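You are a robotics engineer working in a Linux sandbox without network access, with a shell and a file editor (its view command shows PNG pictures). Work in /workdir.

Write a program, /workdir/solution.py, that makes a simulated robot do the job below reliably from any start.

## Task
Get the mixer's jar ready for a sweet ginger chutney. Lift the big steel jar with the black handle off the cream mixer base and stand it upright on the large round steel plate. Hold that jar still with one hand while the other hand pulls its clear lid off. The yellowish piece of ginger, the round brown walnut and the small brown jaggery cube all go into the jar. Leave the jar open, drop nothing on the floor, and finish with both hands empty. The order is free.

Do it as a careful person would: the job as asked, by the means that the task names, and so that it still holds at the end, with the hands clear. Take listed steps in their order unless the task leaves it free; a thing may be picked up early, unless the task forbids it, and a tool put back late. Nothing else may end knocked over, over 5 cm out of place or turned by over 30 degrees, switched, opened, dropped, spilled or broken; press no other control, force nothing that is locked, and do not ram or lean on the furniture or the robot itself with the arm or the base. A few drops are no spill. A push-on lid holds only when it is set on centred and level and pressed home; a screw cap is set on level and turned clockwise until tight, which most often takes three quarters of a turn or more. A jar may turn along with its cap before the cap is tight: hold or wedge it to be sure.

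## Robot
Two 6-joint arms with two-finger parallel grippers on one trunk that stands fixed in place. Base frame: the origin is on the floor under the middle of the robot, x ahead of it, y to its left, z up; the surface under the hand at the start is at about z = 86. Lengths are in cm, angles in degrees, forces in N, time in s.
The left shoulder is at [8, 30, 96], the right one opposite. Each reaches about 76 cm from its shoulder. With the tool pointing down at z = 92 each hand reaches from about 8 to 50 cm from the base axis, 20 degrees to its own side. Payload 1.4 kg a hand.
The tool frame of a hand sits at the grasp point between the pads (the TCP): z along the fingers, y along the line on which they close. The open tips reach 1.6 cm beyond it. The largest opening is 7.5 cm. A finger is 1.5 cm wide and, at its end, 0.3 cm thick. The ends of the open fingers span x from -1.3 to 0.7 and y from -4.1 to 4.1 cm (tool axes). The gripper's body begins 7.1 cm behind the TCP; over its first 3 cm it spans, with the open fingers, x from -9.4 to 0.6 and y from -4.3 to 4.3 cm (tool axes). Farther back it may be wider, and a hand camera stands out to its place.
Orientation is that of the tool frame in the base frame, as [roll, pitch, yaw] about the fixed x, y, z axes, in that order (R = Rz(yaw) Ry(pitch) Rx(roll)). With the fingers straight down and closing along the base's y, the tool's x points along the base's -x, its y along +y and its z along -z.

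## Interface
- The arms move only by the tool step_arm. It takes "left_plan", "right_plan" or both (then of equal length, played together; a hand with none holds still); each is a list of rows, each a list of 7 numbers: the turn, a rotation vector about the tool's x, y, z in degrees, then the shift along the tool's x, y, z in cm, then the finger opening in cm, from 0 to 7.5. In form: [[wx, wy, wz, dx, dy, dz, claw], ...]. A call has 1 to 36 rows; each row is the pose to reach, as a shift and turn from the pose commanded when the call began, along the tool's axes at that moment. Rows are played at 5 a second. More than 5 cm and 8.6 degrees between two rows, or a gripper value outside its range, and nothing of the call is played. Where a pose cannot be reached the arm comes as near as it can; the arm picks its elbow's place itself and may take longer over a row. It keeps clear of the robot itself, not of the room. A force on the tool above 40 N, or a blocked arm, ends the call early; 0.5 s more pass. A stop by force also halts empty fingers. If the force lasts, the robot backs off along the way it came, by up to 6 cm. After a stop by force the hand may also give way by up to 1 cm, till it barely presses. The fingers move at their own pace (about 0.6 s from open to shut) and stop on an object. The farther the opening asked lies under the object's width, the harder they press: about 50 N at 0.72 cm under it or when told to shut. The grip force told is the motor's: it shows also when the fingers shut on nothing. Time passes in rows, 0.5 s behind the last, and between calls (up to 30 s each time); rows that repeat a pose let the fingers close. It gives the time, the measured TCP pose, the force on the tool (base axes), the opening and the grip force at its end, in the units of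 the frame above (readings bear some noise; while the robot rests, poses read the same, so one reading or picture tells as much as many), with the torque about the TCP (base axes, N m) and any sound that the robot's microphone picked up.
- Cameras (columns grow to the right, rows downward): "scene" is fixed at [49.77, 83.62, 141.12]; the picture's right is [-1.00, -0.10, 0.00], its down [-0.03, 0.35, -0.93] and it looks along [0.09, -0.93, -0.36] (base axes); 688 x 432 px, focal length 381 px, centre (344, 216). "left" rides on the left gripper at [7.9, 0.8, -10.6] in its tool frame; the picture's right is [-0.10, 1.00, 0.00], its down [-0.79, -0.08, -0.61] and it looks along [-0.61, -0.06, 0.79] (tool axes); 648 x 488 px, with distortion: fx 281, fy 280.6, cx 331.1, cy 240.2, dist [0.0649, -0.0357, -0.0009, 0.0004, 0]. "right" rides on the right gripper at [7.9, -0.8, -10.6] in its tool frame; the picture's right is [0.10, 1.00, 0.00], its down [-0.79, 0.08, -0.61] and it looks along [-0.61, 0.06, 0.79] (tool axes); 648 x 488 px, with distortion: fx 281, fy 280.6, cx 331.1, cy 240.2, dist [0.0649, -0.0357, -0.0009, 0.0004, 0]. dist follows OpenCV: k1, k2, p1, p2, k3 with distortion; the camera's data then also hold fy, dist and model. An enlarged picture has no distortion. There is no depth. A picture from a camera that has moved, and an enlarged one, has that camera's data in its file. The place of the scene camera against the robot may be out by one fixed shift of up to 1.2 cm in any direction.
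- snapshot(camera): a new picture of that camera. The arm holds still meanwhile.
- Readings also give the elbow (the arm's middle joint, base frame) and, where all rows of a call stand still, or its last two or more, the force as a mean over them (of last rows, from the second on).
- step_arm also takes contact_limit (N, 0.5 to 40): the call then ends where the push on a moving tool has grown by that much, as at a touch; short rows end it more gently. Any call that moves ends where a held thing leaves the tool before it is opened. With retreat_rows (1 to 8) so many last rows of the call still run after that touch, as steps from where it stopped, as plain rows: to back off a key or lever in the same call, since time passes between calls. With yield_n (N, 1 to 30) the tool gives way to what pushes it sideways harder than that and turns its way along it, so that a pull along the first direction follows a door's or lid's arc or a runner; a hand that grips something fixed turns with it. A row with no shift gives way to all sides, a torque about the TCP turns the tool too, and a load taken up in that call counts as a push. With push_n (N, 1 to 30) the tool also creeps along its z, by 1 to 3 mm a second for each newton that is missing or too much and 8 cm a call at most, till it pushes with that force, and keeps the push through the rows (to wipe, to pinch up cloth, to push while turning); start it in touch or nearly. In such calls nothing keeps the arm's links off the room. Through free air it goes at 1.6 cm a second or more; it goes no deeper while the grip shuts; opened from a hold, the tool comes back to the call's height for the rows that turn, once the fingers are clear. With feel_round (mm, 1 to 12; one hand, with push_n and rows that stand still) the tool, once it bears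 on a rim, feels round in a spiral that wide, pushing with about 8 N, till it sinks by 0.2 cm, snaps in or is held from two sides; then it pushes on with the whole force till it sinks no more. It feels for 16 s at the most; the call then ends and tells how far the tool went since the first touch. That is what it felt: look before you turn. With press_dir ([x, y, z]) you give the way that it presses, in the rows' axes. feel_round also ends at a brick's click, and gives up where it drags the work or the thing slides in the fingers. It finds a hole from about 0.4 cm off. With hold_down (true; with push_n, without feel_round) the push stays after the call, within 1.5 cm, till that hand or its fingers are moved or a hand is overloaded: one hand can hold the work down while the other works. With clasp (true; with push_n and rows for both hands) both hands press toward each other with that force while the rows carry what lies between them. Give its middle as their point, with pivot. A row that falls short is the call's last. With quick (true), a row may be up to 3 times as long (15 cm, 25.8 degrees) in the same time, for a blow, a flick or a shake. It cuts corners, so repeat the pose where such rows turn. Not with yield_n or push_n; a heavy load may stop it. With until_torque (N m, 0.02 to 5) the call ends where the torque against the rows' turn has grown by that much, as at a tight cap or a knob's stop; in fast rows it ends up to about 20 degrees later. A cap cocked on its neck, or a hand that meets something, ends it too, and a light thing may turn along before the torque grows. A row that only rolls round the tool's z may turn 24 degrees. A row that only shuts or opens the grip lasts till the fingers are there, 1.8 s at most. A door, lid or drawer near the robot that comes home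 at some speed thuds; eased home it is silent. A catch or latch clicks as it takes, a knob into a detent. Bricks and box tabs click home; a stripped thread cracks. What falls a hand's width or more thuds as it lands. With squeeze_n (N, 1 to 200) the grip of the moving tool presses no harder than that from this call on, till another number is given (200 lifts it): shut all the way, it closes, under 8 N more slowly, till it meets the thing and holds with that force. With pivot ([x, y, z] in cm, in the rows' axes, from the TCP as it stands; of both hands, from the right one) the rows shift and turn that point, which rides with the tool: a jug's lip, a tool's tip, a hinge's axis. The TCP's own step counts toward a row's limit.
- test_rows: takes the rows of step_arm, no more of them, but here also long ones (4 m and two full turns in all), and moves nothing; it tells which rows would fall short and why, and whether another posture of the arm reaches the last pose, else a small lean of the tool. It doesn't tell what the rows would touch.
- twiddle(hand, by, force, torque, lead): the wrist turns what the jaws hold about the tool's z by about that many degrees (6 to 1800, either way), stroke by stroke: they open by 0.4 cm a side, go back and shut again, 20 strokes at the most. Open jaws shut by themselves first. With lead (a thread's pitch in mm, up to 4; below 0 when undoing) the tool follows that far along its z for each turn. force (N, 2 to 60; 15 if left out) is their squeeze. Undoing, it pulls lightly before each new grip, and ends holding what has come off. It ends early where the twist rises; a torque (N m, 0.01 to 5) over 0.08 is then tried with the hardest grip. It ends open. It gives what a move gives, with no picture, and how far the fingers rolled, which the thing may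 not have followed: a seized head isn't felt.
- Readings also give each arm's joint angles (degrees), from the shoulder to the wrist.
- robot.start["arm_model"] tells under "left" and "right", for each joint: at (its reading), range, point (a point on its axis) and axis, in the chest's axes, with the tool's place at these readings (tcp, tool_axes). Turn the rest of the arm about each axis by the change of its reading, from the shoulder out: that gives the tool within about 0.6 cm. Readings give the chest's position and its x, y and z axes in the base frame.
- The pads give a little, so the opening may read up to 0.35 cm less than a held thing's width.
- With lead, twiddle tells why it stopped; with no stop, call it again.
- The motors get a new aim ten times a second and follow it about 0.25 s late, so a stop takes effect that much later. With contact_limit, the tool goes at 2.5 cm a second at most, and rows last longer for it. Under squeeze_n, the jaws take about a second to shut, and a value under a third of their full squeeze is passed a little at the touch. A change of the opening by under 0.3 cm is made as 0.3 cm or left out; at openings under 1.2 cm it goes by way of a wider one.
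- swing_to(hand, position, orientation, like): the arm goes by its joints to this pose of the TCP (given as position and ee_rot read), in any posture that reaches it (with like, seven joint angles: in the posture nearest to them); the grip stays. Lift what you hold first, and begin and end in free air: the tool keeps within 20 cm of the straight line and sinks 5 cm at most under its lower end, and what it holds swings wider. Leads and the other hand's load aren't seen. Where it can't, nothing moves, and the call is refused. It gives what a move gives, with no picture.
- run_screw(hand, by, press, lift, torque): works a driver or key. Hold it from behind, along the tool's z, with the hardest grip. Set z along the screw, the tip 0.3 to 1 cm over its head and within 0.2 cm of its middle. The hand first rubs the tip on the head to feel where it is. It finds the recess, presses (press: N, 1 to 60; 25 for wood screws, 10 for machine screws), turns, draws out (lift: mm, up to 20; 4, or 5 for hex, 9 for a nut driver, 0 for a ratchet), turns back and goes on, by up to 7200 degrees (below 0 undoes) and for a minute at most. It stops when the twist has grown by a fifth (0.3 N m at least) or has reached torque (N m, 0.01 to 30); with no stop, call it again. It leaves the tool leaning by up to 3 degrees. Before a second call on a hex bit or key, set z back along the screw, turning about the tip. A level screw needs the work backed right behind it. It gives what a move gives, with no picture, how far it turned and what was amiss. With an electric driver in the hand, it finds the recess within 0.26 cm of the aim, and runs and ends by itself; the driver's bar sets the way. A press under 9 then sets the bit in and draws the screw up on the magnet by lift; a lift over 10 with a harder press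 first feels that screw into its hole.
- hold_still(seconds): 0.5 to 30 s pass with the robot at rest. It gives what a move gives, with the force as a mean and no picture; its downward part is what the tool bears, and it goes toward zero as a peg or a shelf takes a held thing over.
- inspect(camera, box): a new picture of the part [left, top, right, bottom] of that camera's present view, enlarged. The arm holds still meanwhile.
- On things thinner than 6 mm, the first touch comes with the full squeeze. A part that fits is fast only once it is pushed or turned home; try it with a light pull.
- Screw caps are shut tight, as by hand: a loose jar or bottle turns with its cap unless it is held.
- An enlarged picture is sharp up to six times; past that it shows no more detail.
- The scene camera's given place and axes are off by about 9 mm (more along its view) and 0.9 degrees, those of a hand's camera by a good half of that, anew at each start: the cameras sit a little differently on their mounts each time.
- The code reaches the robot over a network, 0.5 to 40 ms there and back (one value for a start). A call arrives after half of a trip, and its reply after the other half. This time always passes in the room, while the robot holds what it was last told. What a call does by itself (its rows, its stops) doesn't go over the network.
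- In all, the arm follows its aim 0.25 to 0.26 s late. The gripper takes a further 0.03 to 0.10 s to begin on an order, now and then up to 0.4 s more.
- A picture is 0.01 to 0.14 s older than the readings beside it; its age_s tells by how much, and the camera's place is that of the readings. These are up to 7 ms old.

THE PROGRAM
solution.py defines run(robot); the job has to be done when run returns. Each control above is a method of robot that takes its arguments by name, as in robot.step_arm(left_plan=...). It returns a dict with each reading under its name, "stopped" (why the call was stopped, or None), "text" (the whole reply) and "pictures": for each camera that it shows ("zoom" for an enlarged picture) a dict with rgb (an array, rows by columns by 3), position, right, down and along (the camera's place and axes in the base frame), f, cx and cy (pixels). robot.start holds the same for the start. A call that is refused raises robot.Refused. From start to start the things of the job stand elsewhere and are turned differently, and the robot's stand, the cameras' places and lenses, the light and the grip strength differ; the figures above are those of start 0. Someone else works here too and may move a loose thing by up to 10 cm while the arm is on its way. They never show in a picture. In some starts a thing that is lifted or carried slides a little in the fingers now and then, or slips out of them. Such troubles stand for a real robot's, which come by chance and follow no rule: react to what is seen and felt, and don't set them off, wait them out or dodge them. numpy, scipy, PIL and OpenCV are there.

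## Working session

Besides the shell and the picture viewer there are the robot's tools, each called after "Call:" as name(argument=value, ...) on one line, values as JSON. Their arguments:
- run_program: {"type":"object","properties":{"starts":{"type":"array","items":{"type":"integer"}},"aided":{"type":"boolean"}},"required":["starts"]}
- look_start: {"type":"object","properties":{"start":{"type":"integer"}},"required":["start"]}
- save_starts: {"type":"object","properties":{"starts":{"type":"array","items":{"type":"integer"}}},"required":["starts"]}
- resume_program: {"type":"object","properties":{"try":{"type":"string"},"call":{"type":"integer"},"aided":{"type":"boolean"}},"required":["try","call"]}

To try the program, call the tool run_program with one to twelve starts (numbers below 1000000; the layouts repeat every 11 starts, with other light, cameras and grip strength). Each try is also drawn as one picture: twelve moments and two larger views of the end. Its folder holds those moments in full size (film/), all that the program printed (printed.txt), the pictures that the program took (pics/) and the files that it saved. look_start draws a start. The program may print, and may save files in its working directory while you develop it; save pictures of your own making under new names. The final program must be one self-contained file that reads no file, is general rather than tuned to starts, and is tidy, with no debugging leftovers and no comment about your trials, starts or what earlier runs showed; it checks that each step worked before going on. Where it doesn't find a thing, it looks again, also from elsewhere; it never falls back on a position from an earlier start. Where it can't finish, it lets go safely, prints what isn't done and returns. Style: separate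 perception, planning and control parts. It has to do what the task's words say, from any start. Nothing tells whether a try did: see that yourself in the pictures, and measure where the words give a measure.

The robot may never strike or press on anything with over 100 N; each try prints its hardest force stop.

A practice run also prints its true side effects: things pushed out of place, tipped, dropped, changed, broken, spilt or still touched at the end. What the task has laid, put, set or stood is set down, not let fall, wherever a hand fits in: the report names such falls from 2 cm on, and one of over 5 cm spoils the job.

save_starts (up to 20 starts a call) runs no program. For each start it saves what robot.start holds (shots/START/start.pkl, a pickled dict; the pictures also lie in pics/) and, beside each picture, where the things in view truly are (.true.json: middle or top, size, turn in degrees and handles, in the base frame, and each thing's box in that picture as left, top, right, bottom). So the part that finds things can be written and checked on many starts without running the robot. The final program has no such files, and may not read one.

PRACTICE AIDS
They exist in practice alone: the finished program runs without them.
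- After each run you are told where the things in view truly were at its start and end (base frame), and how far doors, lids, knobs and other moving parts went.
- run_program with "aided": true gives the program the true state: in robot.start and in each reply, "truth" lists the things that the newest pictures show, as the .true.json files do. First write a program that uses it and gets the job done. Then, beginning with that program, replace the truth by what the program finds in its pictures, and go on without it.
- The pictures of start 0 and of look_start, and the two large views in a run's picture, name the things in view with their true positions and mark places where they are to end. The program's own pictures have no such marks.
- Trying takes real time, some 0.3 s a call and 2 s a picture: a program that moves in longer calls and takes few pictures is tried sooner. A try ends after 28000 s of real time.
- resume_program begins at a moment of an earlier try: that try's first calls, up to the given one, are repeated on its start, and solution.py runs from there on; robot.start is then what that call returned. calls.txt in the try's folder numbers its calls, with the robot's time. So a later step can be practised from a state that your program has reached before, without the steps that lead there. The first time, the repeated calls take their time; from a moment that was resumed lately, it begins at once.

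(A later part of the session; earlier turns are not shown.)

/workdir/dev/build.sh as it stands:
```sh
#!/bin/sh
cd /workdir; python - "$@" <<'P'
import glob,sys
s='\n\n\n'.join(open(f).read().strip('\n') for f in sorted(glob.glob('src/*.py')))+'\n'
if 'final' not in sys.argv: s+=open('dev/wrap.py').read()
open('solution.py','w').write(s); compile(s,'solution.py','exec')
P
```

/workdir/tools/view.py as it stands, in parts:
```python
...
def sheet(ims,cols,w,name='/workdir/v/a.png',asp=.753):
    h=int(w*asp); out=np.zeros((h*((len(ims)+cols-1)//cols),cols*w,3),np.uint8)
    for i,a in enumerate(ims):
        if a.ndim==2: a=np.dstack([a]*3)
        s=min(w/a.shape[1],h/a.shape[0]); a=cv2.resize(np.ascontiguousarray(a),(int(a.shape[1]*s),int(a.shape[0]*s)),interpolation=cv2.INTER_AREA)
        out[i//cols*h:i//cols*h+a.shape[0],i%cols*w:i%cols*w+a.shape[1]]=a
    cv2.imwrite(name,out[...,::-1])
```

```bash
cd /workdir && wc -l src/*.py && sed -n 1,140p src/a_*.py
```

```text
    38 src/a_head.py
   145 src/b_kinematics.py
   107 src/c_view.py
   231 src/d_calib.py
   227 src/e_outline.py
   271 src/f_counter.py
   259 src/g_space.py
   330 src/h_plan.py
   204 src/i_control.py
   612 src/j_job.py
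  2424 total
"""Stand the mixer's jar on the plate, pull its lid off and put the ingredients in.

Lengths are in cm, angles in degrees and forces in N, all in the base frame.
Parts: measures, kinematics, perception, planning, control and the job itself.
"""
import collections
import contextlib
import functools
import itertools
from dataclasses import dataclass, field, replace

import cv2
import numpy as np
from scipy import sparse
from scipy.sparse.csgraph import dijkstra
from scipy.spatial import cKDTree
from scipy.spatial.transform import Rotation

# ======================================================================================
# Measures
# ======================================================================================

HANDS = ("left", "right")
OTHER = {"left": "right", "right": "left"}
OUTWARD = {"left": 1, "right": -1}
UP = np.array([0.0, 0.0, 1.0])
WIDE_OPEN = 7.5
COUNTER_Z = 86.0
SAME_PLACE = 1.8  # a thing seen this near to where it was counts as not moved

# The things of the job. Heights on the jar count from its foot.
MIXER_SEAT_Z = COUNTER_Z + 15.0
PLATE_FLOOR_Z = COUNTER_Z + 0.4
PLATE_RADIUS, PLATE_HEIGHT = 12.4, 1.6
JAR_RADIUS, JAR_HEIGHT, JAR_FOOT_RADIUS = 6.5, 15.0, 4.95
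HANDLE_REACH, HANDLE_RADIUS, HANDLE_LOW, HANDLE_HIGH = 10.6, 0.75, 5.0, 13.7
LID_RADIUS, LID_HEIGHT, KNOB_RADIUS = 6.85, 3.9, 1.65
```

Call:
run_program(starts=[67,68,70,71,72])

```text
start 67: the program ran to its end; ended at 568 s after 256 calls; force stops 0; side effects: none; picture: runs/040_start67/film.png
truly, at the start (base frame, cm): big mixer jar middle [66.8, -16.5, 108.5], turned 119.0 degrees; steel plate middle [59.4, 8.4, 86.8], turned 179.0 degrees; ginger middle [56.3, 38.7, 87.1], turned 136.0 degrees; walnut middle [58.2, 30.4, 87.5], turned -26.0 degrees; jaggery cube middle [65.3, 25.1, 87.1], turned -128.0 degrees; mixer grinder middle [68.2, -18.6, 94.2], turned 119.0 degrees; spice top drawer middle [63.5, -32.2, 66.4], slid to 0.0 (shut 0.0, open 40.0); plate top drawer middle [63.4, 23.8, 63.1], slid to 0.0 (shut 0.0, open 40.0); mixer grinder cord middle [76.8, -19.0, 86.9]; steel tumbler middle [79.7, 37.1, 90.3], turned 179.0 degrees; lime middle [76.4, 49.7, 87.8], turned -58.0 degrees; big mixer jar lid middle [68.0, -18.7, 118.0], turned 119.0 degrees; mixer speed knob middle [78.1, -13.1, 91.9], turned to -60.0 degrees (shut -60.0, open 60.0); lime middle [76.0, 55.2, 88.0], turned -46.0 degrees
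truly, at the end (base frame, cm): big mixer jar middle [58.9, 11.7, 93.9], turned 105.0 degrees; steel plate middle [59.4, 8.4, 86.8], turned 179.0 degrees; big mixer jar lid middle [59.8, -40.3, 88.0], turned 57.0 degrees; mixer grinder middle [68.2, -18.6, 94.2], turned 119.0 degrees
truly, parts that move: spice top drawer slides from 0 (shut) to 400 (open) mm: 0 at the start, 0 to 0 on the way, 0 at the end; plate top drawer slides from 0 (shut) to 400 (open) mm: 0 at the start, 0 to 0 on the way, 0 at the end; mixer speed knob turns from -60 (shut) to 60 (open) degrees: -60 at the start, -60 to -60 on the way, -60 at the end; puri press lid turns from 0 (shut) to 105 (open) degrees: 105 at the start, 105 to 105 on the way, 105 at the end; spice third drawer slides from 0 (shut) to 400 (open) mm: 0 at the start, 0 to 0 on the way, 0 at the end; lime press plunger slides from 0 (shut) to 78 (open) mm: -0 at the start, -0 to -0 on the way, -0 at the end
Done: the jar stands open on the plate, with all three ingredients in it.

start 68: the program ran to its end; ended at 555 s after 245 calls; force stops 0; side effects: none; picture: runs/040_start68/film.png
truly, at the start (base frame, cm): big mixer jar middle [67.2, -10.6, 108.5], turned 125.0 degrees; steel plate middle [57.4, 13.4, 86.8], turned -175.0 degrees; ginger middle [62.5, 50.3, 87.1], turned 170.0 degrees; walnut middle [48.5, 48.3, 87.5], turned -96.0 degrees; jaggery cube middle [47.9, 39.2, 87.1], turned -59.0 degrees; plate top drawer middle [59.9, 29.2, 63.1], slid to 0.0 (shut 0.0, open 40.0); spice top drawer middle [65.5, -26.5, 66.4], slid to 0.0 (shut 0.0, open 40.0); mixer grinder middle [68.8, -12.6, 94.2], turned 125.0 degrees; steel tumbler middle [74.8, 44.0, 90.3], turned -175.0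 degrees; lime middle [70.3, 56.2, 87.8], turned -52.0 degrees; mixer grinder cord middle [77.4, -12.1, 86.9]; lime middle [69.3, 61.6, 88.0], turned -40.0 degrees; big mixer jar lid middle [68.7, -12.7, 118.0], turned 125.0 degrees
truly, at the end (base frame, cm): big mixer jar middle [54.5, 14.3, 93.9], turned 171.0 degrees; steel plate middle [57.4, 13.4, 86.8], turned -175.0 degrees; big mixer jar lid middle [61.3, -35.1, 88.0], turned 109.0 degrees
truly, parts that move: plate top drawer slides from 0 (shut) to 400 (open) mm: 0 at the start, 0 to 0 on the way, 0 at the end; spice top drawer slides from 0 (shut) to 400 (open) mm: 0 at the start, 0 to 0 on the way, 0 at the end; mixer speed knob turns from -60 (shut) to 60 (open) degrees: -60 at the start, -60 to -60 on the way, -60 at the end; puri press lid turns from 0 (shut) to 105 (open) degrees: 105 at the start, 105 to 105 on the way, 105 at the end; cutlery top drawer slides from 0 (shut) to 400 (open) mm: 0 at the start, 0 to 0 on the way, 0 at the end; lime press plunger slides from 0 (shut) to 78 (open) mm: -0 at the start, -0 to -0 on the way, -0 at the end
Done: the jar stands open on the plate, with all three ingredients in it.

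start 70: the program ran to its end; ended at 639 s after 276 calls; force stops 0; side effects: none; picture: runs/040_start70/film.png
truly, at the start (base frame, cm): big mixer jar middle [67.4, -30.6, 108.5], turned 113.0 degrees; steel plate middle [75.2, -5.1, 86.8], turned 79.0 degrees; ginger middle [76.1, 17.8, 87.1], turned 85.0 degrees; walnut middle [59.0, 3.2, 87.5], turned 92.0 degrees; jaggery cube middle [66.3, 23.1, 87.1], turned -154.0 degrees; mixer grinder middle [68.6, -32.9, 94.2], turned 113.0 degrees; spice top drawer middle [62.4, -45.8, 66.4], slid to 0.0 (shut 0.0, open 40.0); mixer grinder cord middle [77.1, -34.2, 86.9]; mixer speed knob middle [79.1, -28.4, 91.9], turned to -60.0 degrees (shut -60.0, open 60.0); big mixer jar lid middle [68.4, -33.0, 118.0], turned 113.0 degrees; plate top drawer middle [68.4, 9.8, 63.1], slid to 0.0 (shut 0.0, open 40.0); lime middle [84.1, 34.1, 87.8], turned -64.0 degrees
truly, at the end (base frame, cm): big mixer jar middle [70.7, -3.1, 93.9], turned 161.0 degrees; steel plate middle [75.2, -5.1, 86.8], turned 79.0 degrees; mixer grinder middle [68.6, -32.9, 94.2], turned 113.0 degrees
truly, parts that move: spice top drawer slides from 0 (shut) to 400 (open) mm: 0 at the start, 0 to 0 on the way, 0 at the end; mixer speed knob turns from -60 (shut) to 60 (open) degrees: -60 at the start, -60 to -60 on the way, -60 at the end; plate top drawer slides from 0 (shut) to 400 (open) mm: 0 at the start, 0 to 0 on the way, 0 at the end; cutlery top drawer slides from 0 (shut) to 400 (open) mm: 0 at the start, 0 to 0 on the way, 0 at the end; puri press lid turns from 0 (shut) to 105 (open) degrees: 105 at the start, 105 to 105 on the way, 105 at the end; lime press plunger slides from 0 (shut) to 78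 (open) mm: -0 at the start, -0 to -0 on the way, -0 at the end
Done: the jar stands open on the plate, with all three ingredients in it.

start 71: the program ran to its end; ended at 586 s after 263 calls; force stops 0; side effects: none; picture: runs/040_start71/film.png
truly, at the start (base frame, cm): big mixer jar middle [72.2, -26.9, 108.5], turned 124.0 degrees; steel plate middle [62.6, -2.7, 86.8], turned -176.0 degrees; ginger middle [72.7, 16.8, 87.1], turned -17.0 degrees; walnut middle [66.8, 26.2, 87.5], turned -106.0 degrees; jaggery cube middle [59.0, 14.8, 87.1], turned -49.0 degrees; mixer grinder middle [73.8, -28.8, 94.2], turned 124.0 degrees; spice top drawer middle [70.2, -42.7, 66.4], slid to 0.0 (shut 0.0, open 40.0); steel tumbler middle [80.4, 27.7, 90.3], turned -176.0 degrees; plate top drawer middle [65.3, 13.1, 63.1], slid to 0.0 (shut 0.0, open 40.0); mixer grinder cord middle [82.3, -28.5, 86.9]; mixer speed knob middle [83.2, -22.4, 91.9], turned to -60.0 degrees (shut -60.0, open 60.0); big mixer jar lid middle [73.6, -28.9, 118.0], turned 124.0 degrees
truly, at the end (base frame, cm): big mixer jar middle [63.0, 0.6, 93.9], turned 94.0 degrees; steel plate middle [62.6, -2.7, 86.8], turned -176.0 degrees
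truly, parts that move: spice top drawer slides from 0 (shut) to 400 (open) mm: 0 at the start, 0 to 0 on the way, 0 at the end; plate top drawer slides from 0 (shut) to 400 (open) mm: 0 at the start, 0 to 0 on the way, 0 at the end; mixer speed knob turns from -60 (shut) to 60 (open) degrees: -60 at the start, -60 to -60 on the way, -60 at the end; cutlery top drawer slides from 0 (shut) to 400 (open) mm: 0 at the start, 0 to 0 on the way, 0 at the end; puri press lid turns from 0 (shut) to 105 (open) degrees: 105 at the start, 105 to 105 on the way, 105 at the end; lime press plunger slides from 0 (shut) to 78 (open) mm: -0 at the start, -0 to -0 on the way, -0 at the end
Done: the jar stands open on the plate, with all three ingredients in it.

start 72: the program ran to its end; ended at 715 s after 291 calls; force stops 0; side effects: none; picture: runs/040_start72/film.png
truly, at the start (base frame, cm): big mixer jar middle [56.2, 40.5, 108.5], turned 171.0 degrees; steel plate middle [32.1, 50.3, 86.8], turned -129.0 degrees; ginger middle [9.3, 78.4, 87.1], turned 172.0 degrees; walnut middle [14.2, 53.0, 87.5], turned 172.0 degrees; jaggery cube middle [23.7, 65.2, 87.1], turned 114.0 degrees; mixer grinder middle [58.8, 40.3, 94.2], turned 171.0 degrees; mixer grinder cord middle [64.4, 46.8, 86.9]; mixer speed knob middle [60.6, 51.5, 91.9], turned to -60.0 degrees (shut -60.0, open 60.0); spice top drawer middle [66.4, 28.2, 66.4], slid to 0.0 (shut 0.0, open 40.0); big mixer jar lid middle [58.7, 40.1, 118.0], turned 171.0 degrees; mixer grinder plug middle [69.7, 63.4, 88.1], turned -126.0 degrees
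truly, at the end (base frame, cm): big mixer jar middle [30.2, 46.6, 93.9], turned -132.0 degrees; steel plate middle [32.1, 50.3, 86.8], turned -129.0 degrees; mixer grinder middle [58.8, 40.3, 94.2], turned 171.0 degrees; steel tumbler middle [22.4, 84.1, 90.3], turned -129.0 degrees
truly, parts that move: mixer speed knob turns from -60 (shut) to 60 (open) degrees: -60 at the start, -60 to -60 on the way, -60 at the end; spice top drawer slides from 0 (shut) to 400 (open) mm: 0 at the start, 0 to 0 on the way, 0 at the end; puri press lid turns from 0 (shut) to 105 (open) degrees: 105 at the start, 105 to 105 on the way, 105 at the end; plate top drawer slides from 0 (shut) to 400 (open) mm: 0 at the start, 0 to 0 on the way, 0 at the end; cutlery top drawer slides from 0 (shut) to 400 (open) mm: 0 at the start, 0 to 0 on the way, 0 at the end; lime press plunger slides from 0 (shut) to 78 (open) mm: -0 at the start, -0 to -0 on the way, -0 at the end
Done: the jar stands open on the plate, with all three ingredients in it.
```

View /workdir/runs/040_start70/film.png

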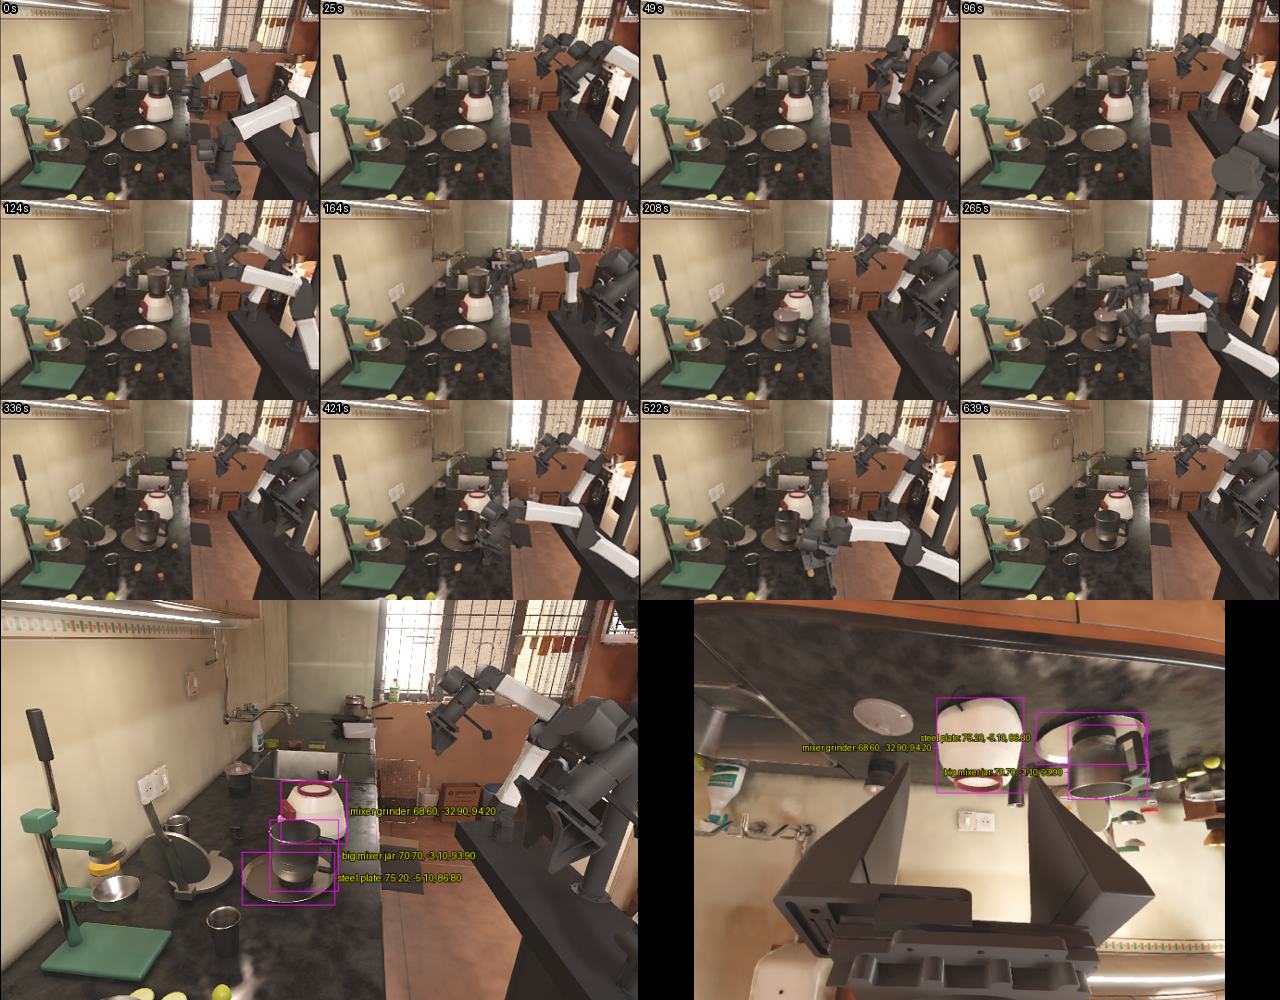

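```bash
cd /workdir/runs; for s in 67 68 70 71 72; do echo == $s; cat 040_start$s/printed.txt; ls 040_start$s/pics | grep png | tail -6 | tr '\n' ' '; echo; ls 040_start$s; done; tail -12 040_start70/calls.txt | cut -c1-200
```

```text
== 67
Done: the jar stands open on the plate, with all three ingredients in it.
281_left.png 283_left.png 286_right.png 288_right.png 291_left.png 295_right.png 
calls.txt
film
film.png
pics
printed.txt
solution.py
== 68
Done: the jar stands open on the plate, with all three ingredients in it.
268_left.png 271_left.png 274_right.png 276_right.png 279_left.png 282_right.png 
calls.txt
film
film.png
pics
printed.txt
solution.py
== 70
Done: the jar stands open on the plate, with all three ingredients in it.
302_left.png 304_left.png 307_right.png 310_right.png 313_left.png 316_right.png 
calls.txt
film
film.png
pics
printed.txt
solution.py
== 71
Done: the jar stands open on the plate, with all three ingredients in it.
288_left.png 290_left.png 293_right.png 295_right.png 298_left.png 302_right.png 
calls.txt
film
film.png
pics
printed.txt
solution.py
== 72
Done: the jar stands open on the plate, with all three ingredients in it.
317_right.png 320_left.png 324_right.png 326_right.png 329_left.png 332_right.png 
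calls.txt
film
film.png
pics
printed.txt
solution.py
265 610.8 s snapshot
266 613.6 s step_arm
267 613.6 s snapshot
268 617.3 s step_arm
269 623.3 s step_arm
270 623.3 s snapshot
271 627.4 s step_arm
272 631.0 s step_arm
273 631.0 s snapshot
274 634.9 s step_arm
275 637.5 s step_arm
276 639.0 s step_arm
```

```bash
cd /workdir/dev; cat show.py; ls ../runs/040_start67/film; sed -n 508,612p ../src/j_job.py
```

```text
import sys,glob,cv2,numpy as np
sys.path.append('/workdir/tools'); from view import sheet
# usage: show.py cols w run:pattern ...
ims=[]
for a in sys.argv[3:]:
    run,pats=a.split(':')
    for p in pats.split(','):
        for f in sorted(glob.glob(f'/workdir/runs/{run}/'+(f'film/{p[1:]}*.png' if p[0]=='f' else f'pics/{p}*.png'))):
            im=cv2.imread(f)[...,::-1]; im=np.ascontiguousarray(im if p[0]=='f' or 'scene' in f else im[::-1,::-1]); cv2.putText(im,run[4:]+' '+f.split('/')[-1],(5,20),0,.7,(255,255,0),2); ims.append(im)
sheet(ims,int(sys.argv[1]),int(sys.argv[2]))
00_0s.png
01_25s.png
02_50s.png
03_97s.png
04_128s.png
05_166s.png
06_198s.png
07_248s.png
08_306s.png
09_381s.png
10_477s.png
11_568s.png

    def lower_into_jar(self, arm):
        for _ in range(3):
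            arm.check_grip(arm.load.name, PIECE_WIDTHS)
            arm.opening = arm.gap + 1.2
            plan = plan_release(self.scene, arm.hand, arm.load, arm.opening, arm.partner.balls)
            release = required(plan, "reach into the jar")
            self.scout.go(arm, release.approach[0])
            if self.scout.check_jar(OTHER[arm.hand]):
                break
        arm.settle()
        arm.close_in(release)
        arm.check_grip(arm.load.name, PIECE_WIDTHS)

    def add(self, name):
        arm = self.pick_up(name)
        try:
            self.lower_into_jar(arm)
        except Setback:
            arm.stay()
            if arm.carrying or level_length(arm.pose[0] - self.scene.jar.foot) > JAR_RADIUS - 1.5:
                raise
            print(f"The {name} left the fingers early, over the jar's mouth.")
        self.to_add.remove(name)
        arm.let_go()

    def check(self):
        """See that the jar stands open on the plate and that no ingredient lies about."""
        self.scout.sweep(INGREDIENT_LOOKS, STRICT_MISFIT)
        self.scout.find_jar()
        self.lid_away = not self.scout.find_lid()
        self.scout.check_plate(HANDS)
        self.to_add = list(self.scene.pieces)
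        self.checked = True

    def open_stages(self):
        """What is still to do, stage by stage; the steps of one stage may come in any order."""
        scene, stages = self.scene, []
        if not scene:
            stages.append({"find the jar and the plate": self.scout.survey})
        if any(arm.carrying for arm in self.arms.values()):
            stages.append({"empty the hands": self.clear_hands})
        if not (scene and scene.jar_on_plate()):
            stages.append({"stand the jar on the plate": self.move_jar})
        if not self.lid_away:
            stages.append({"pull the lid off": self.open_jar})
        if self.to_add:
            stages.append({f"put the {name} into the jar": functools.partial(self.add, name)
                           for name in sorted(self.to_add, key=self.distance_to)})
        if stages or not self.checked:
            self.checked = False
            stages.append({"check the result": self.check})
        return stages

    def distance_to(self, name):
        known = self.scene and name in self.scene.pieces
        return arm_distance(self.scene.pieces[name].centre) if known else np.inf

    def put_down_here(self, arm):
        """Lower what the hand holds onto whatever lies below, if that is on the counter."""
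        if self.scene.counter.depth(arm.pose[0]) < arm.load.radius:
            raise Setback(f"the {arm.load.name} would fall to the floor")
        for _ in range(int(arm.pose[0][2] - COUNTER_Z)):
            if arm.miss < 2:
                arm.slide(-UP)
        arm.way_out = HOVER * UP @ arm.pose[1]

    def clear_hands(self):
        """Put down what is held, let go and draw both arms back."""
        for arm in sorted(self.arms.values(), key=lambda arm: -arm.lift):
            for put_down in (self.put_down, self.put_down, self.put_down_here):
                try:
                    if arm.load:
                        arm.stay()  # fingers that have lost their hold shut meanwhile
                    if arm.carrying:
                        put_down(arm)
                    arm.let_go()
                    if self.scene:
                        self.scout.rest(arm)
                    break
                except TROUBLES as trouble:
                    print(f"Trouble in clearing the {arm.hand} hand: {trouble}.")

    def run(self):
        tries = collections.Counter()
        while stages := self.open_stages():
            words = min(stages[0], key=lambda words: tries[words] // 2)
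            if tries[words] >= TRIES:
                break
            tries[words] += 1
            self.scout.drop_old_pictures()
            try:
                stages[0][words]()
            except TROUBLES as trouble:
                print(f"Setback in trying to {words}: {trouble}.")
                self.clear_hands()
        self.clear_hands()
        if stages:
            print(f"Not done: {'; '.join(itertools.chain(*stages))}.")
        else:
            print("Done: the jar stands open on the plate, with all three ingredients in it.")


def run(robot):
    Job(robot).run()
```

```bash
cd /workdir/dev; cat > ends.py <<'P'
import sys,glob,cv2,numpy as np
sys.path.append('/workdir/tools'); from view import sheet
ims=[]
for r in sys.argv[1:]:
    for d in sorted(glob.glob(f'/workdir/runs/{r}*')):
        im=cv2.imread(d+'/film.png')[600:,:,::-1].copy()
        cv2.putText(im,d.split('/')[-1],(5,25),0,.9,(255,255,0),2); ims.append(im)
sheet(ims,2,950)
P
python ends.py 040
```

```text
(no output)
```

View /workdir/v/a.png

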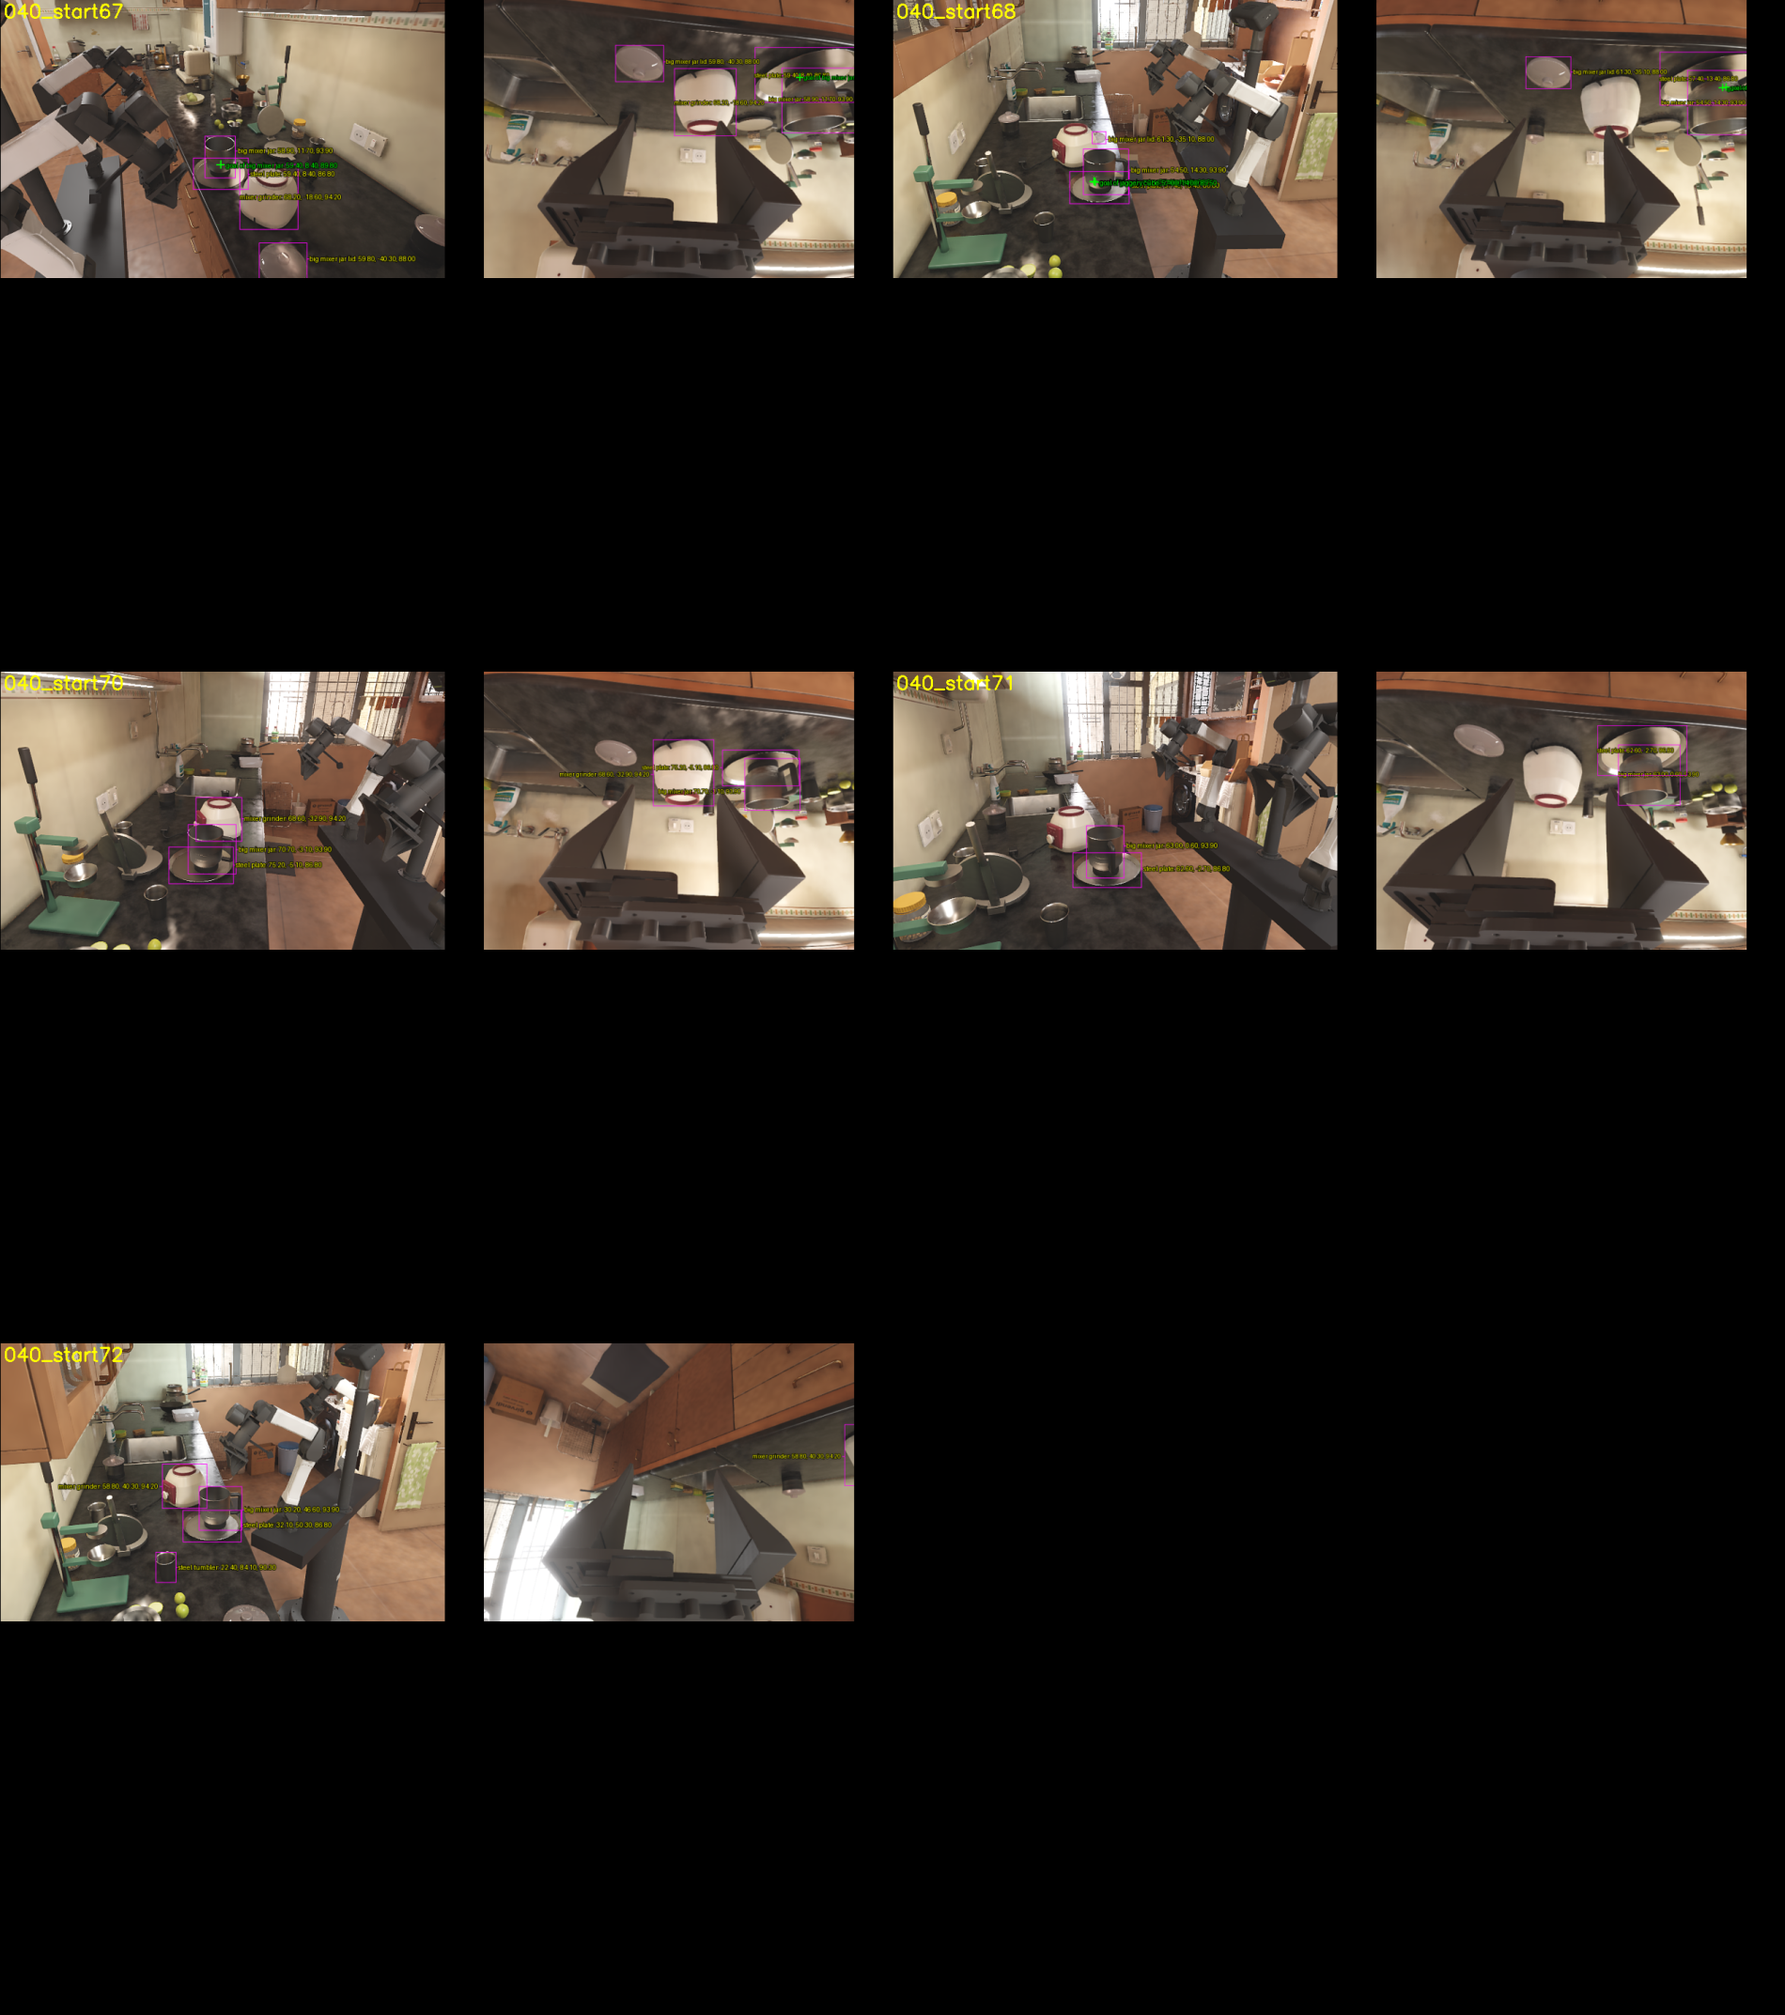

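Call:
run_program(starts=[73,74,75,76,77])

```text
start 73: the program ran to its end; ended at 546 s after 245 calls; force stops 0; side effects: none; picture: runs/041_start73/film.png
truly, at the start (base frame, cm): big mixer jar middle [67.7, -20.9, 108.5], turned 122.0 degrees; steel plate middle [59.3, 3.6, 86.8], turned -178.0 degrees; ginger middle [62.8, 36.6, 87.1], turned 121.0 degrees; walnut middle [55.4, 25.0, 87.5], turned -11.0 degrees; jaggery cube middle [62.4, 29.6, 87.1], turned 147.0 degrees; mixer grinder middle [69.2, -23.0, 94.2], turned 122.0 degrees; spice top drawer middle [65.0, -36.7, 66.4], slid to 0.0 (shut 0.0, open 40.0); plate top drawer middle [62.7, 19.2, 63.1], slid to 0.0 (shut 0.0, open 40.0); lime middle [74.6, 45.6, 87.8], turned -55.0 degrees; mixer grinder cord middle [77.8, -23.0, 86.9]; steel tumbler middle [78.5, 33.2, 90.3], turned -178.0 degrees; lime middle [74.0, 51.1, 88.0], turned -43.0 degrees; big mixer jar lid middle [69.0, -23.1, 118.0], turned 122.0 degrees
truly, at the end (base frame, cm): big mixer jar middle [57.8, 6.7, 93.9], turned 123.0 degrees; steel plate middle [59.3, 3.6, 86.8], turned -178.0 degrees; big mixer jar lid middle [61.0, -45.8, 88.0], turned 43.0 degrees
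truly, parts that move: spice top drawer slides from 0 (shut) to 400 (open) mm: 0 at the start, 0 to 0 on the way, 0 at the end; plate top drawer slides from 0 (shut) to 400 (open) mm: 0 at the start, 0 to 0 on the way, 0 at the end; mixer speed knob turns from -60 (shut) to 60 (open) degrees: -60 at the start, -60 to -60 on the way, -60 at the end; puri press lid turns from 0 (shut) to 105 (open) degrees: 105 at the start, 105 to 105 on the way, 105 at the end; spice third drawer slides from 0 (shut) to 400 (open) mm: 0 at the start, 0 to 0 on the way, 0 at the end; lime press plunger slides from 0 (shut) to 78 (open) mm: -0 at the start, -0 to -0 on the way, -0 at the end; cutlery top drawer slides from 0 (shut) to 400 (open) mm: 0 at the start, 0 to 0 on the way, 0 at the end
Done: the jar stands open on the plate, with all three ingredients in it.

start 74: the program ran to its end; ended at 563 s after 253 calls; force stops 0; side effects: none; picture: runs/041_start74/film.png
truly, at the start (base frame, cm): big mixer jar middle [66.2, -30.1, 108.5], turned 113.0 degrees; steel plate middle [67.3, -3.5, 86.8], turned -97.0 degrees; ginger middle [64.4, 18.3, 87.1], turned -21.0 degrees; walnut middle [60.1, 28.8, 87.5], turned -75.0 degrees; jaggery cube middle [54.5, 14.7, 87.1], turned 130.0 degrees; mixer grinder middle [67.4, -32.3, 94.2], turned 113.0 degrees; spice top drawer middle [61.3, -45.3, 66.4], slid to 0.0 (shut 0.0, open 40.0); mixer grinder cord middle [75.9, -33.6, 86.9]; mixer speed knob middle [77.9, -27.8, 91.9], turned to -60.0 degrees (shut -60.0, open 60.0); big mixer jar lid middle [67.2, -32.4, 118.0], turned 113.0 degrees; plate top drawer middle [67.2, 10.4, 63.1], slid to 0.0 (shut 0.0, open 40.0)
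truly, at the end (base frame, cm): big mixer jar middle [66.8, -0.4, 93.9], turned 101.0 degrees; steel plate middle [67.3, -3.5, 86.8], turned -97.0 degrees; mixer grinder middle [67.4, -32.3, 94.2], turned 113.0 degrees; big mixer jar lid middle [56.9, -53.5, 88.0], turned 35.0 degrees
truly, parts that move: spice top drawer slides from 0 (shut) to 400 (open) mm: 0 at the start, 0 to 0 on the way, 0 at the end; mixer speed knob turns from -60 (shut) to 60 (open) degrees: -60 at the start, -60 to -60 on the way, -60 at the end; plate top drawer slides from 0 (shut) to 400 (open) mm: 0 at the start, 0 to 0 on the way, 0 at the end; cutlery top drawer slides from 0 (shut) to 400 (open) mm: 0 at the start, 0 to 0 on the way, 0 at the end; puri press lid turns from 0 (shut) to 105 (open) degrees: 105 at the start, 105 to 105 on the way, 105 at the end
Done: the jar stands open on the plate, with all three ingredients in it.

start 75: the program ran to its end; ended at 570 s after 255 calls; force stops 0; side effects: none; picture: runs/041_start75/film.png
truly, at the start (base frame, cm): big mixer jar middle [66.6, -18.4, 108.5], turned 119.0 degrees; steel plate middle [59.5, 7.5, 86.8], turned 2.0 degrees; ginger middle [70.3, 35.3, 87.1], turned -151.0 degrees; walnut middle [56.4, 26.0, 87.5], turned -87.0 degrees; jaggery cube middle [63.2, 34.1, 87.1], turned 62.0 degrees; mixer grinder middle [68.0, -20.5, 94.2], turned 119.0 degrees; spice top drawer middle [63.1, -34.0, 66.4], slid to 0.0 (shut 0.0, open 40.0); plate top drawer middle [63.6, 22.0, 63.1], slid to 0.0 (shut 0.0, open 40.0); mixer grinder cord middle [76.5, -20.9, 86.9]; steel tumbler middle [80.0, 35.2, 90.3], turned 179.0 degrees; mixer speed knob middle [78.0, -15.0, 91.9], turned to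 -60.0 degrees (shut -60.0, open 60.0); lime middle [76.8, 47.7, 87.8], turned -58.0 degrees; big mixer jar lid middle [67.8, -20.6, 118.0], turned 119.0 degrees; lime middle [76.4, 53.3, 88.0], turned -46.0 degrees
truly, at the end (base frame, cm): big mixer jar middle [56.6, 8.7, 93.9], turned 165.0 degrees; steel plate middle [59.5, 7.5, 86.8], turned 2.0 degrees; big mixer jar lid middle [58.2, -43.1, 88.0], turned 100.0 degrees
truly, parts that move: spice top drawer slides from 0 (shut) to 400 (open) mm: 0 at the start, 0 to 0 on the way, 0 at the end; plate top drawer slides from 0 (shut) to 400 (open) mm: 0 at the start, 0 to 0 on the way, 0 at the end; mixer speed knob turns from -60 (shut) to 60 (open) degrees: -60 at the start, -60 to -60 on the way, -60 at the end; puri press lid turns from 0 (shut) to 105 (open) degrees: 105 at the start, 105 to 105 on the way, 105 at the end; lime press plunger slides from 0 (shut) to 78 (open) mm: -0 at the start, -0 to -0 on the way, -0 at the end
Done: the jar stands open on the plate, with all three ingredients in it.

start 76: the program ran to its end; ended at 731 s after 324 calls; force stops 0; side effects: none; picture: runs/041_start76/film.png
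truly, at the start (base frame, cm): big mixer jar middle [75.0, -18.0, 108.5], turned -9.0 degrees; steel plate middle [62.6, 9.3, 86.8], turned -179.0 degrees; ginger middle [60.9, 30.5, 87.1], turned -8.0 degrees; walnut middle [57.7, 37.2, 87.5], turned -62.0 degrees; jaggery cube middle [68.1, 28.4, 87.1], turned -86.0 degrees; mixer grinder middle [72.4, -17.3, 94.2], turned 121.0 degrees; spice top drawer middle [68.2, -31.0, 66.4], slid to 0.0 (shut 0.0, open 40.0); plate top drawer middle [66.1, 24.9, 63.1], slid to 0.0 (shut 0.0, open 40.0); mixer grinder cord middle [81.0, -17.4, 86.9]; steel tumbler middle [81.9, 38.8, 90.3], turned -179.0 degrees; lime middle [78.1, 51.2, 87.8], turned -56.0 degrees
truly, at the end (base frame, cm): big mixer jar middle [63.8, 6.6, 93.9], turned -72.0 degrees; steel plate middle [62.6, 9.3, 86.8], turned -179.0 degrees
truly, parts that move: spice top drawer slides from 0 (shut) to 400 (open) mm: 0 at the start, 0 to 0 on the way, 0 at the end; plate top drawer slides from 0 (shut) to 400 (open) mm: 0 at the start, 0 to 0 on the way, 0 at the end; mixer speed knob turns from -60 (shut) to 60 (open) degrees: -60 at the start, -60 to -60 on the way, -60 at the end; puri press lid turns from 0 (shut) to 105 (open) degrees: 105 at the start, 105 to 105 on the way, 105 at the end; lime press plunger slides from 0 (shut) to 78 (open) mm: -0 at the start, -0 to -0 on the way, -0 at the end
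Done: the jar stands open on the plate, with all three ingredients in it.

start 77: the program ran to its end; ended at 657 s after 277 calls; force stops 0; side effects: none; picture: runs/041_start77/film.png
truly, at the start (base frame, cm): big mixer jar middle [63.9, -25.5, 108.5], turned 116.0 degrees; steel plate middle [57.9, -0.2, 86.8], turned 176.0 degrees; ginger middle [77.3, 14.8, 87.1], turned -114.0 degrees; walnut middle [54.1, 31.6, 87.5], turned 63.0 degrees; jaggery cube middle [67.8, 14.4, 87.1], turned -87.0 degrees; mixer grinder middle [65.2, -27.7, 94.2], turned 116.0 degrees; spice top drawer middle [59.7, -40.9, 66.4], slid to 0.0 (shut 0.0, open 40.0); mixer grinder cord middle [73.7, -28.5, 86.9]; mixer speed knob middle [75.4, -22.7, 91.9], turned to -60.0 degrees (shut -60.0, open 60.0); plate top drawer middle [62.8, 15.0, 63.1], slid to 0.0 (shut 0.0, open 40.0); big mixer jar lid middle [65.0, -27.8, 118.0], turned 116.0 degrees; steel tumbler middle [79.9, 27.3, 90.3], turned 176.0 degrees; lime middle [77.2, 45.6, 88.0], turned -49.0 degrees; spice third drawer middle [59.7, -40.9, 49.8], slid to 0.0 (shut 0.0, open 40.0)
truly, at the end (base frame, cm): big mixer jar middle [58.1, 2.9, 93.9], turned 87.0 degrees; steel plate middle [57.9, -0.2, 86.8], turned 176.0 degrees; mixer grinder middle [65.2, -27.7, 94.2], turned 116.0 degrees; big mixer jar lid middle [55.5, -50.4, 88.0], turned 34.0 degrees
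truly, parts that move: spice top drawer slides from 0 (shut) to 400 (open) mm: 0 at the start, 0 to 0 on the way, 0 at the end; mixer speed knob turns from -60 (shut) to 60 (open) degrees: -60 at the start, -60 to -60 on the way, -60 at the end; plate top drawer slides from 0 (shut) to 400 (open) mm: 0 at the start, 0 to 0 on the way, 0 at the end; spice third drawer slides from 0 (shut) to 400 (open) mm: 0 at the start, 0 to 0 on the way, 0 at the end; puri press lid turns from 0 (shut) to 105 (open) degrees: 105 at the start, 105 to 105 on the way, 105 at the end; cutlery top drawer slides from 0 (shut) to 400 (open) mm: 0 at the start, 0 to 0 on the way, 0 at the end; lime press plunger slides from 0 (shut) to 78 (open) mm: -0 at the start, -0 to -0 on the way, -0 at the end
Done: the jar stands open on the plate, with all three ingredients in it.
```

```bash
cd /workdir/dev; cp ../solution.py ../final_v1.py; md5sum ../solution.py; cat exp.sh; cat state.py | head -40; ls exp* e[0-9]* 2>/dev/null | head -20; tail -45 ../runs/041_start73/calls.txt | tr '\n' ';'; ls ../runs/041_start73/pics | grep png | tail -30 | tr '\n' ' '; cat ../runs/041_start73/pics/$(ls ../runs/041_start73/pics | grep json | tail -1) | head -c 600
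```

```text
69bb84d7dfbc685379dbe34d627cf9d8  ../solution.py
#!/bin/sh
# exp.sh RUN call file: solution.py = program + recorder + experiment(job) from that saved state
cd /workdir/dev; ./build.sh; cat >> ../solution.py <<Q

class _U(_pickle.Unpickler):
    def find_class(s, m, n): return globals()[n] if m == '__main__' else super().find_class(m, n)
def _run(robot):
    job = _U(open('/workdir/runs/$1/job$2.pkl', 'rb')).load(); _SC[0] = job.scout
    for a in job.arms.values(): a.robot = robot
    experiment(job)
Q
cat $3 >> ../solution.py
"""state.py RUN call: play a recorded try back offline (its sol.py, else solution.py) and save the job's state after that call."""
import sys,os
exec(open('/workdir/dev/lib.py').read())
RUN,N=sys.argv[1],int(sys.argv[2]); L=rec(RUN); f=f'/workdir/runs/{RUN}/sol.py'
exec(open(f if os.path.exists(f) else '/workdir/solution.py').read())
class Stop(BaseException): pass
class Play:
    Refused=KeyError; start=L[0][2]; i=0
    def __getattr__(s,name):
        def call(**kw):
            Play.i+=1; n,k,r=L[Play.i]; assert n==name,(Play.i,n,name)
            for key in k:
                if key.endswith('plan') and (np.shape(k[key])!=np.shape(kw[key]) or abs(np.array(k[key])-kw[key]).max()>.05): _print('differs',Play.i)
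            return r
        return call
J=[]; _after(Job,'__init__',lambda r,j,*a:J.append(j))
for nm in ('follow','snapshot','regain_bearings'):
    def g(*a,_f=getattr(Arm,nm),**k):
        if Play.i>=N: raise Stop
        return _f(*a,**k)
    setattr(Arm,nm,g)
os.chdir('/tmp')
try: run(Play())
except Stop: pass
job=J[0]; job.scout.drop_old_pictures()
for a in job.arms.values(): a.robot=None
pickle.dump(job,open(f'/workdir/runs/{RUN}/job{N}.pkl','wb')); _print('saved',Play.i)
e1.py
e10.py
e2.py
e3.py
e4.py
e5.py
e6.py
e7.py
e8.py
e9.py
exp.sh
201 461.1 s step_arm;202 463.8 s step_arm;203 465.3 s step_arm;204 468.0 s step_arm;205 469.7 s step_arm;206 472.1 s step_arm;207 472.1 s snapshot;208 474.8 s step_arm;209 474.8 s snapshot;210 477.4 s step_arm;211 477.4 s snapshot;212 480.1 s step_arm;213 480.1 s snapshot;214 482.8 s step_arm;215 482.8 s snapshot;216 487.0 s step_arm;217 490.6 s step_arm;218 490.7 s snapshot;219 493.1 s step_arm;220 493.1 s snapshot;221 495.8 s step_arm;222 495.8 s snapshot;223 498.5 s step_arm;224 498.5 s snapshot;225 501.2 s step_arm;226 501.2 s snapshot;227 504.7 s step_arm;228 511.1 s step_arm;229 511.1 s snapshot;230 514.0 s step_arm;231 514.0 s snapshot;232 517.3 s step_arm;233 520.7 s step_arm;234 520.7 s snapshot;235 523.4 s step_arm;236 523.4 s snapshot;237 526.8 s step_arm;238 532.2 s step_arm;239 532.2 s snapshot;240 535.5 s step_arm;241 538.7 s step_arm;242 538.7 s snapshot;243 542.2 s step_arm;244 544.8 s step_arm;245 546.4 s step_arm;131_right.png 171_left.png 173_left.png 178_right.png 180_right.png 183_left.png 186_left.png 196_right.png 204_left.png 206_left.png 216_right.png 224_left.png 226_left.png 236_right.png 245_left.png 247_left.png 249_left.png 251_left.png 253_left.png 256_right.png 258_right.png 260_right.png 263_right.png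 265_right.png 268_left.png 270_left.png 273_right.png 275_right.png 279_left.png 282_right.png {"position": [32.9, -13.77, 110.07], "right": [-0.5821, 0.8113, -0.0538], "down": [0.1289, 0.1573, 0.9791], "along": [0.8028, 0.5631, -0.1962], "f": 281.0, "cx": 331.1, "cy": 240.2, "fy": 280.6, "dist": [0.0649, -0.0357, -0.0009, 0.0004, 0], "model": "radial", "age_s": 0.094}
```

```bash
cd /workdir/dev; cat > ends.py <<'P'
import sys,glob,cv2,numpy as np
ims=[]
for r in sys.argv[1:]:
    for d in sorted(glob.glob(f'/workdir/runs/{r}*')):
        im=cv2.imread(d+'/film.png')[600:].copy()
        cv2.putText(im,d.split('/')[-1],(5,25),0,.9,(0,255,255),2); ims.append(cv2.resize(im,(928,290),interpolation=cv2.INTER_AREA))
if len(ims)%2: ims.append(0*ims[0])
cv2.imwrite('/workdir/v/a.png',np.vstack([np.hstack(ims[i:i+2]) for i in range(0,len(ims),2)]))
P
python ends.py 041
```

```text
(no output)
```

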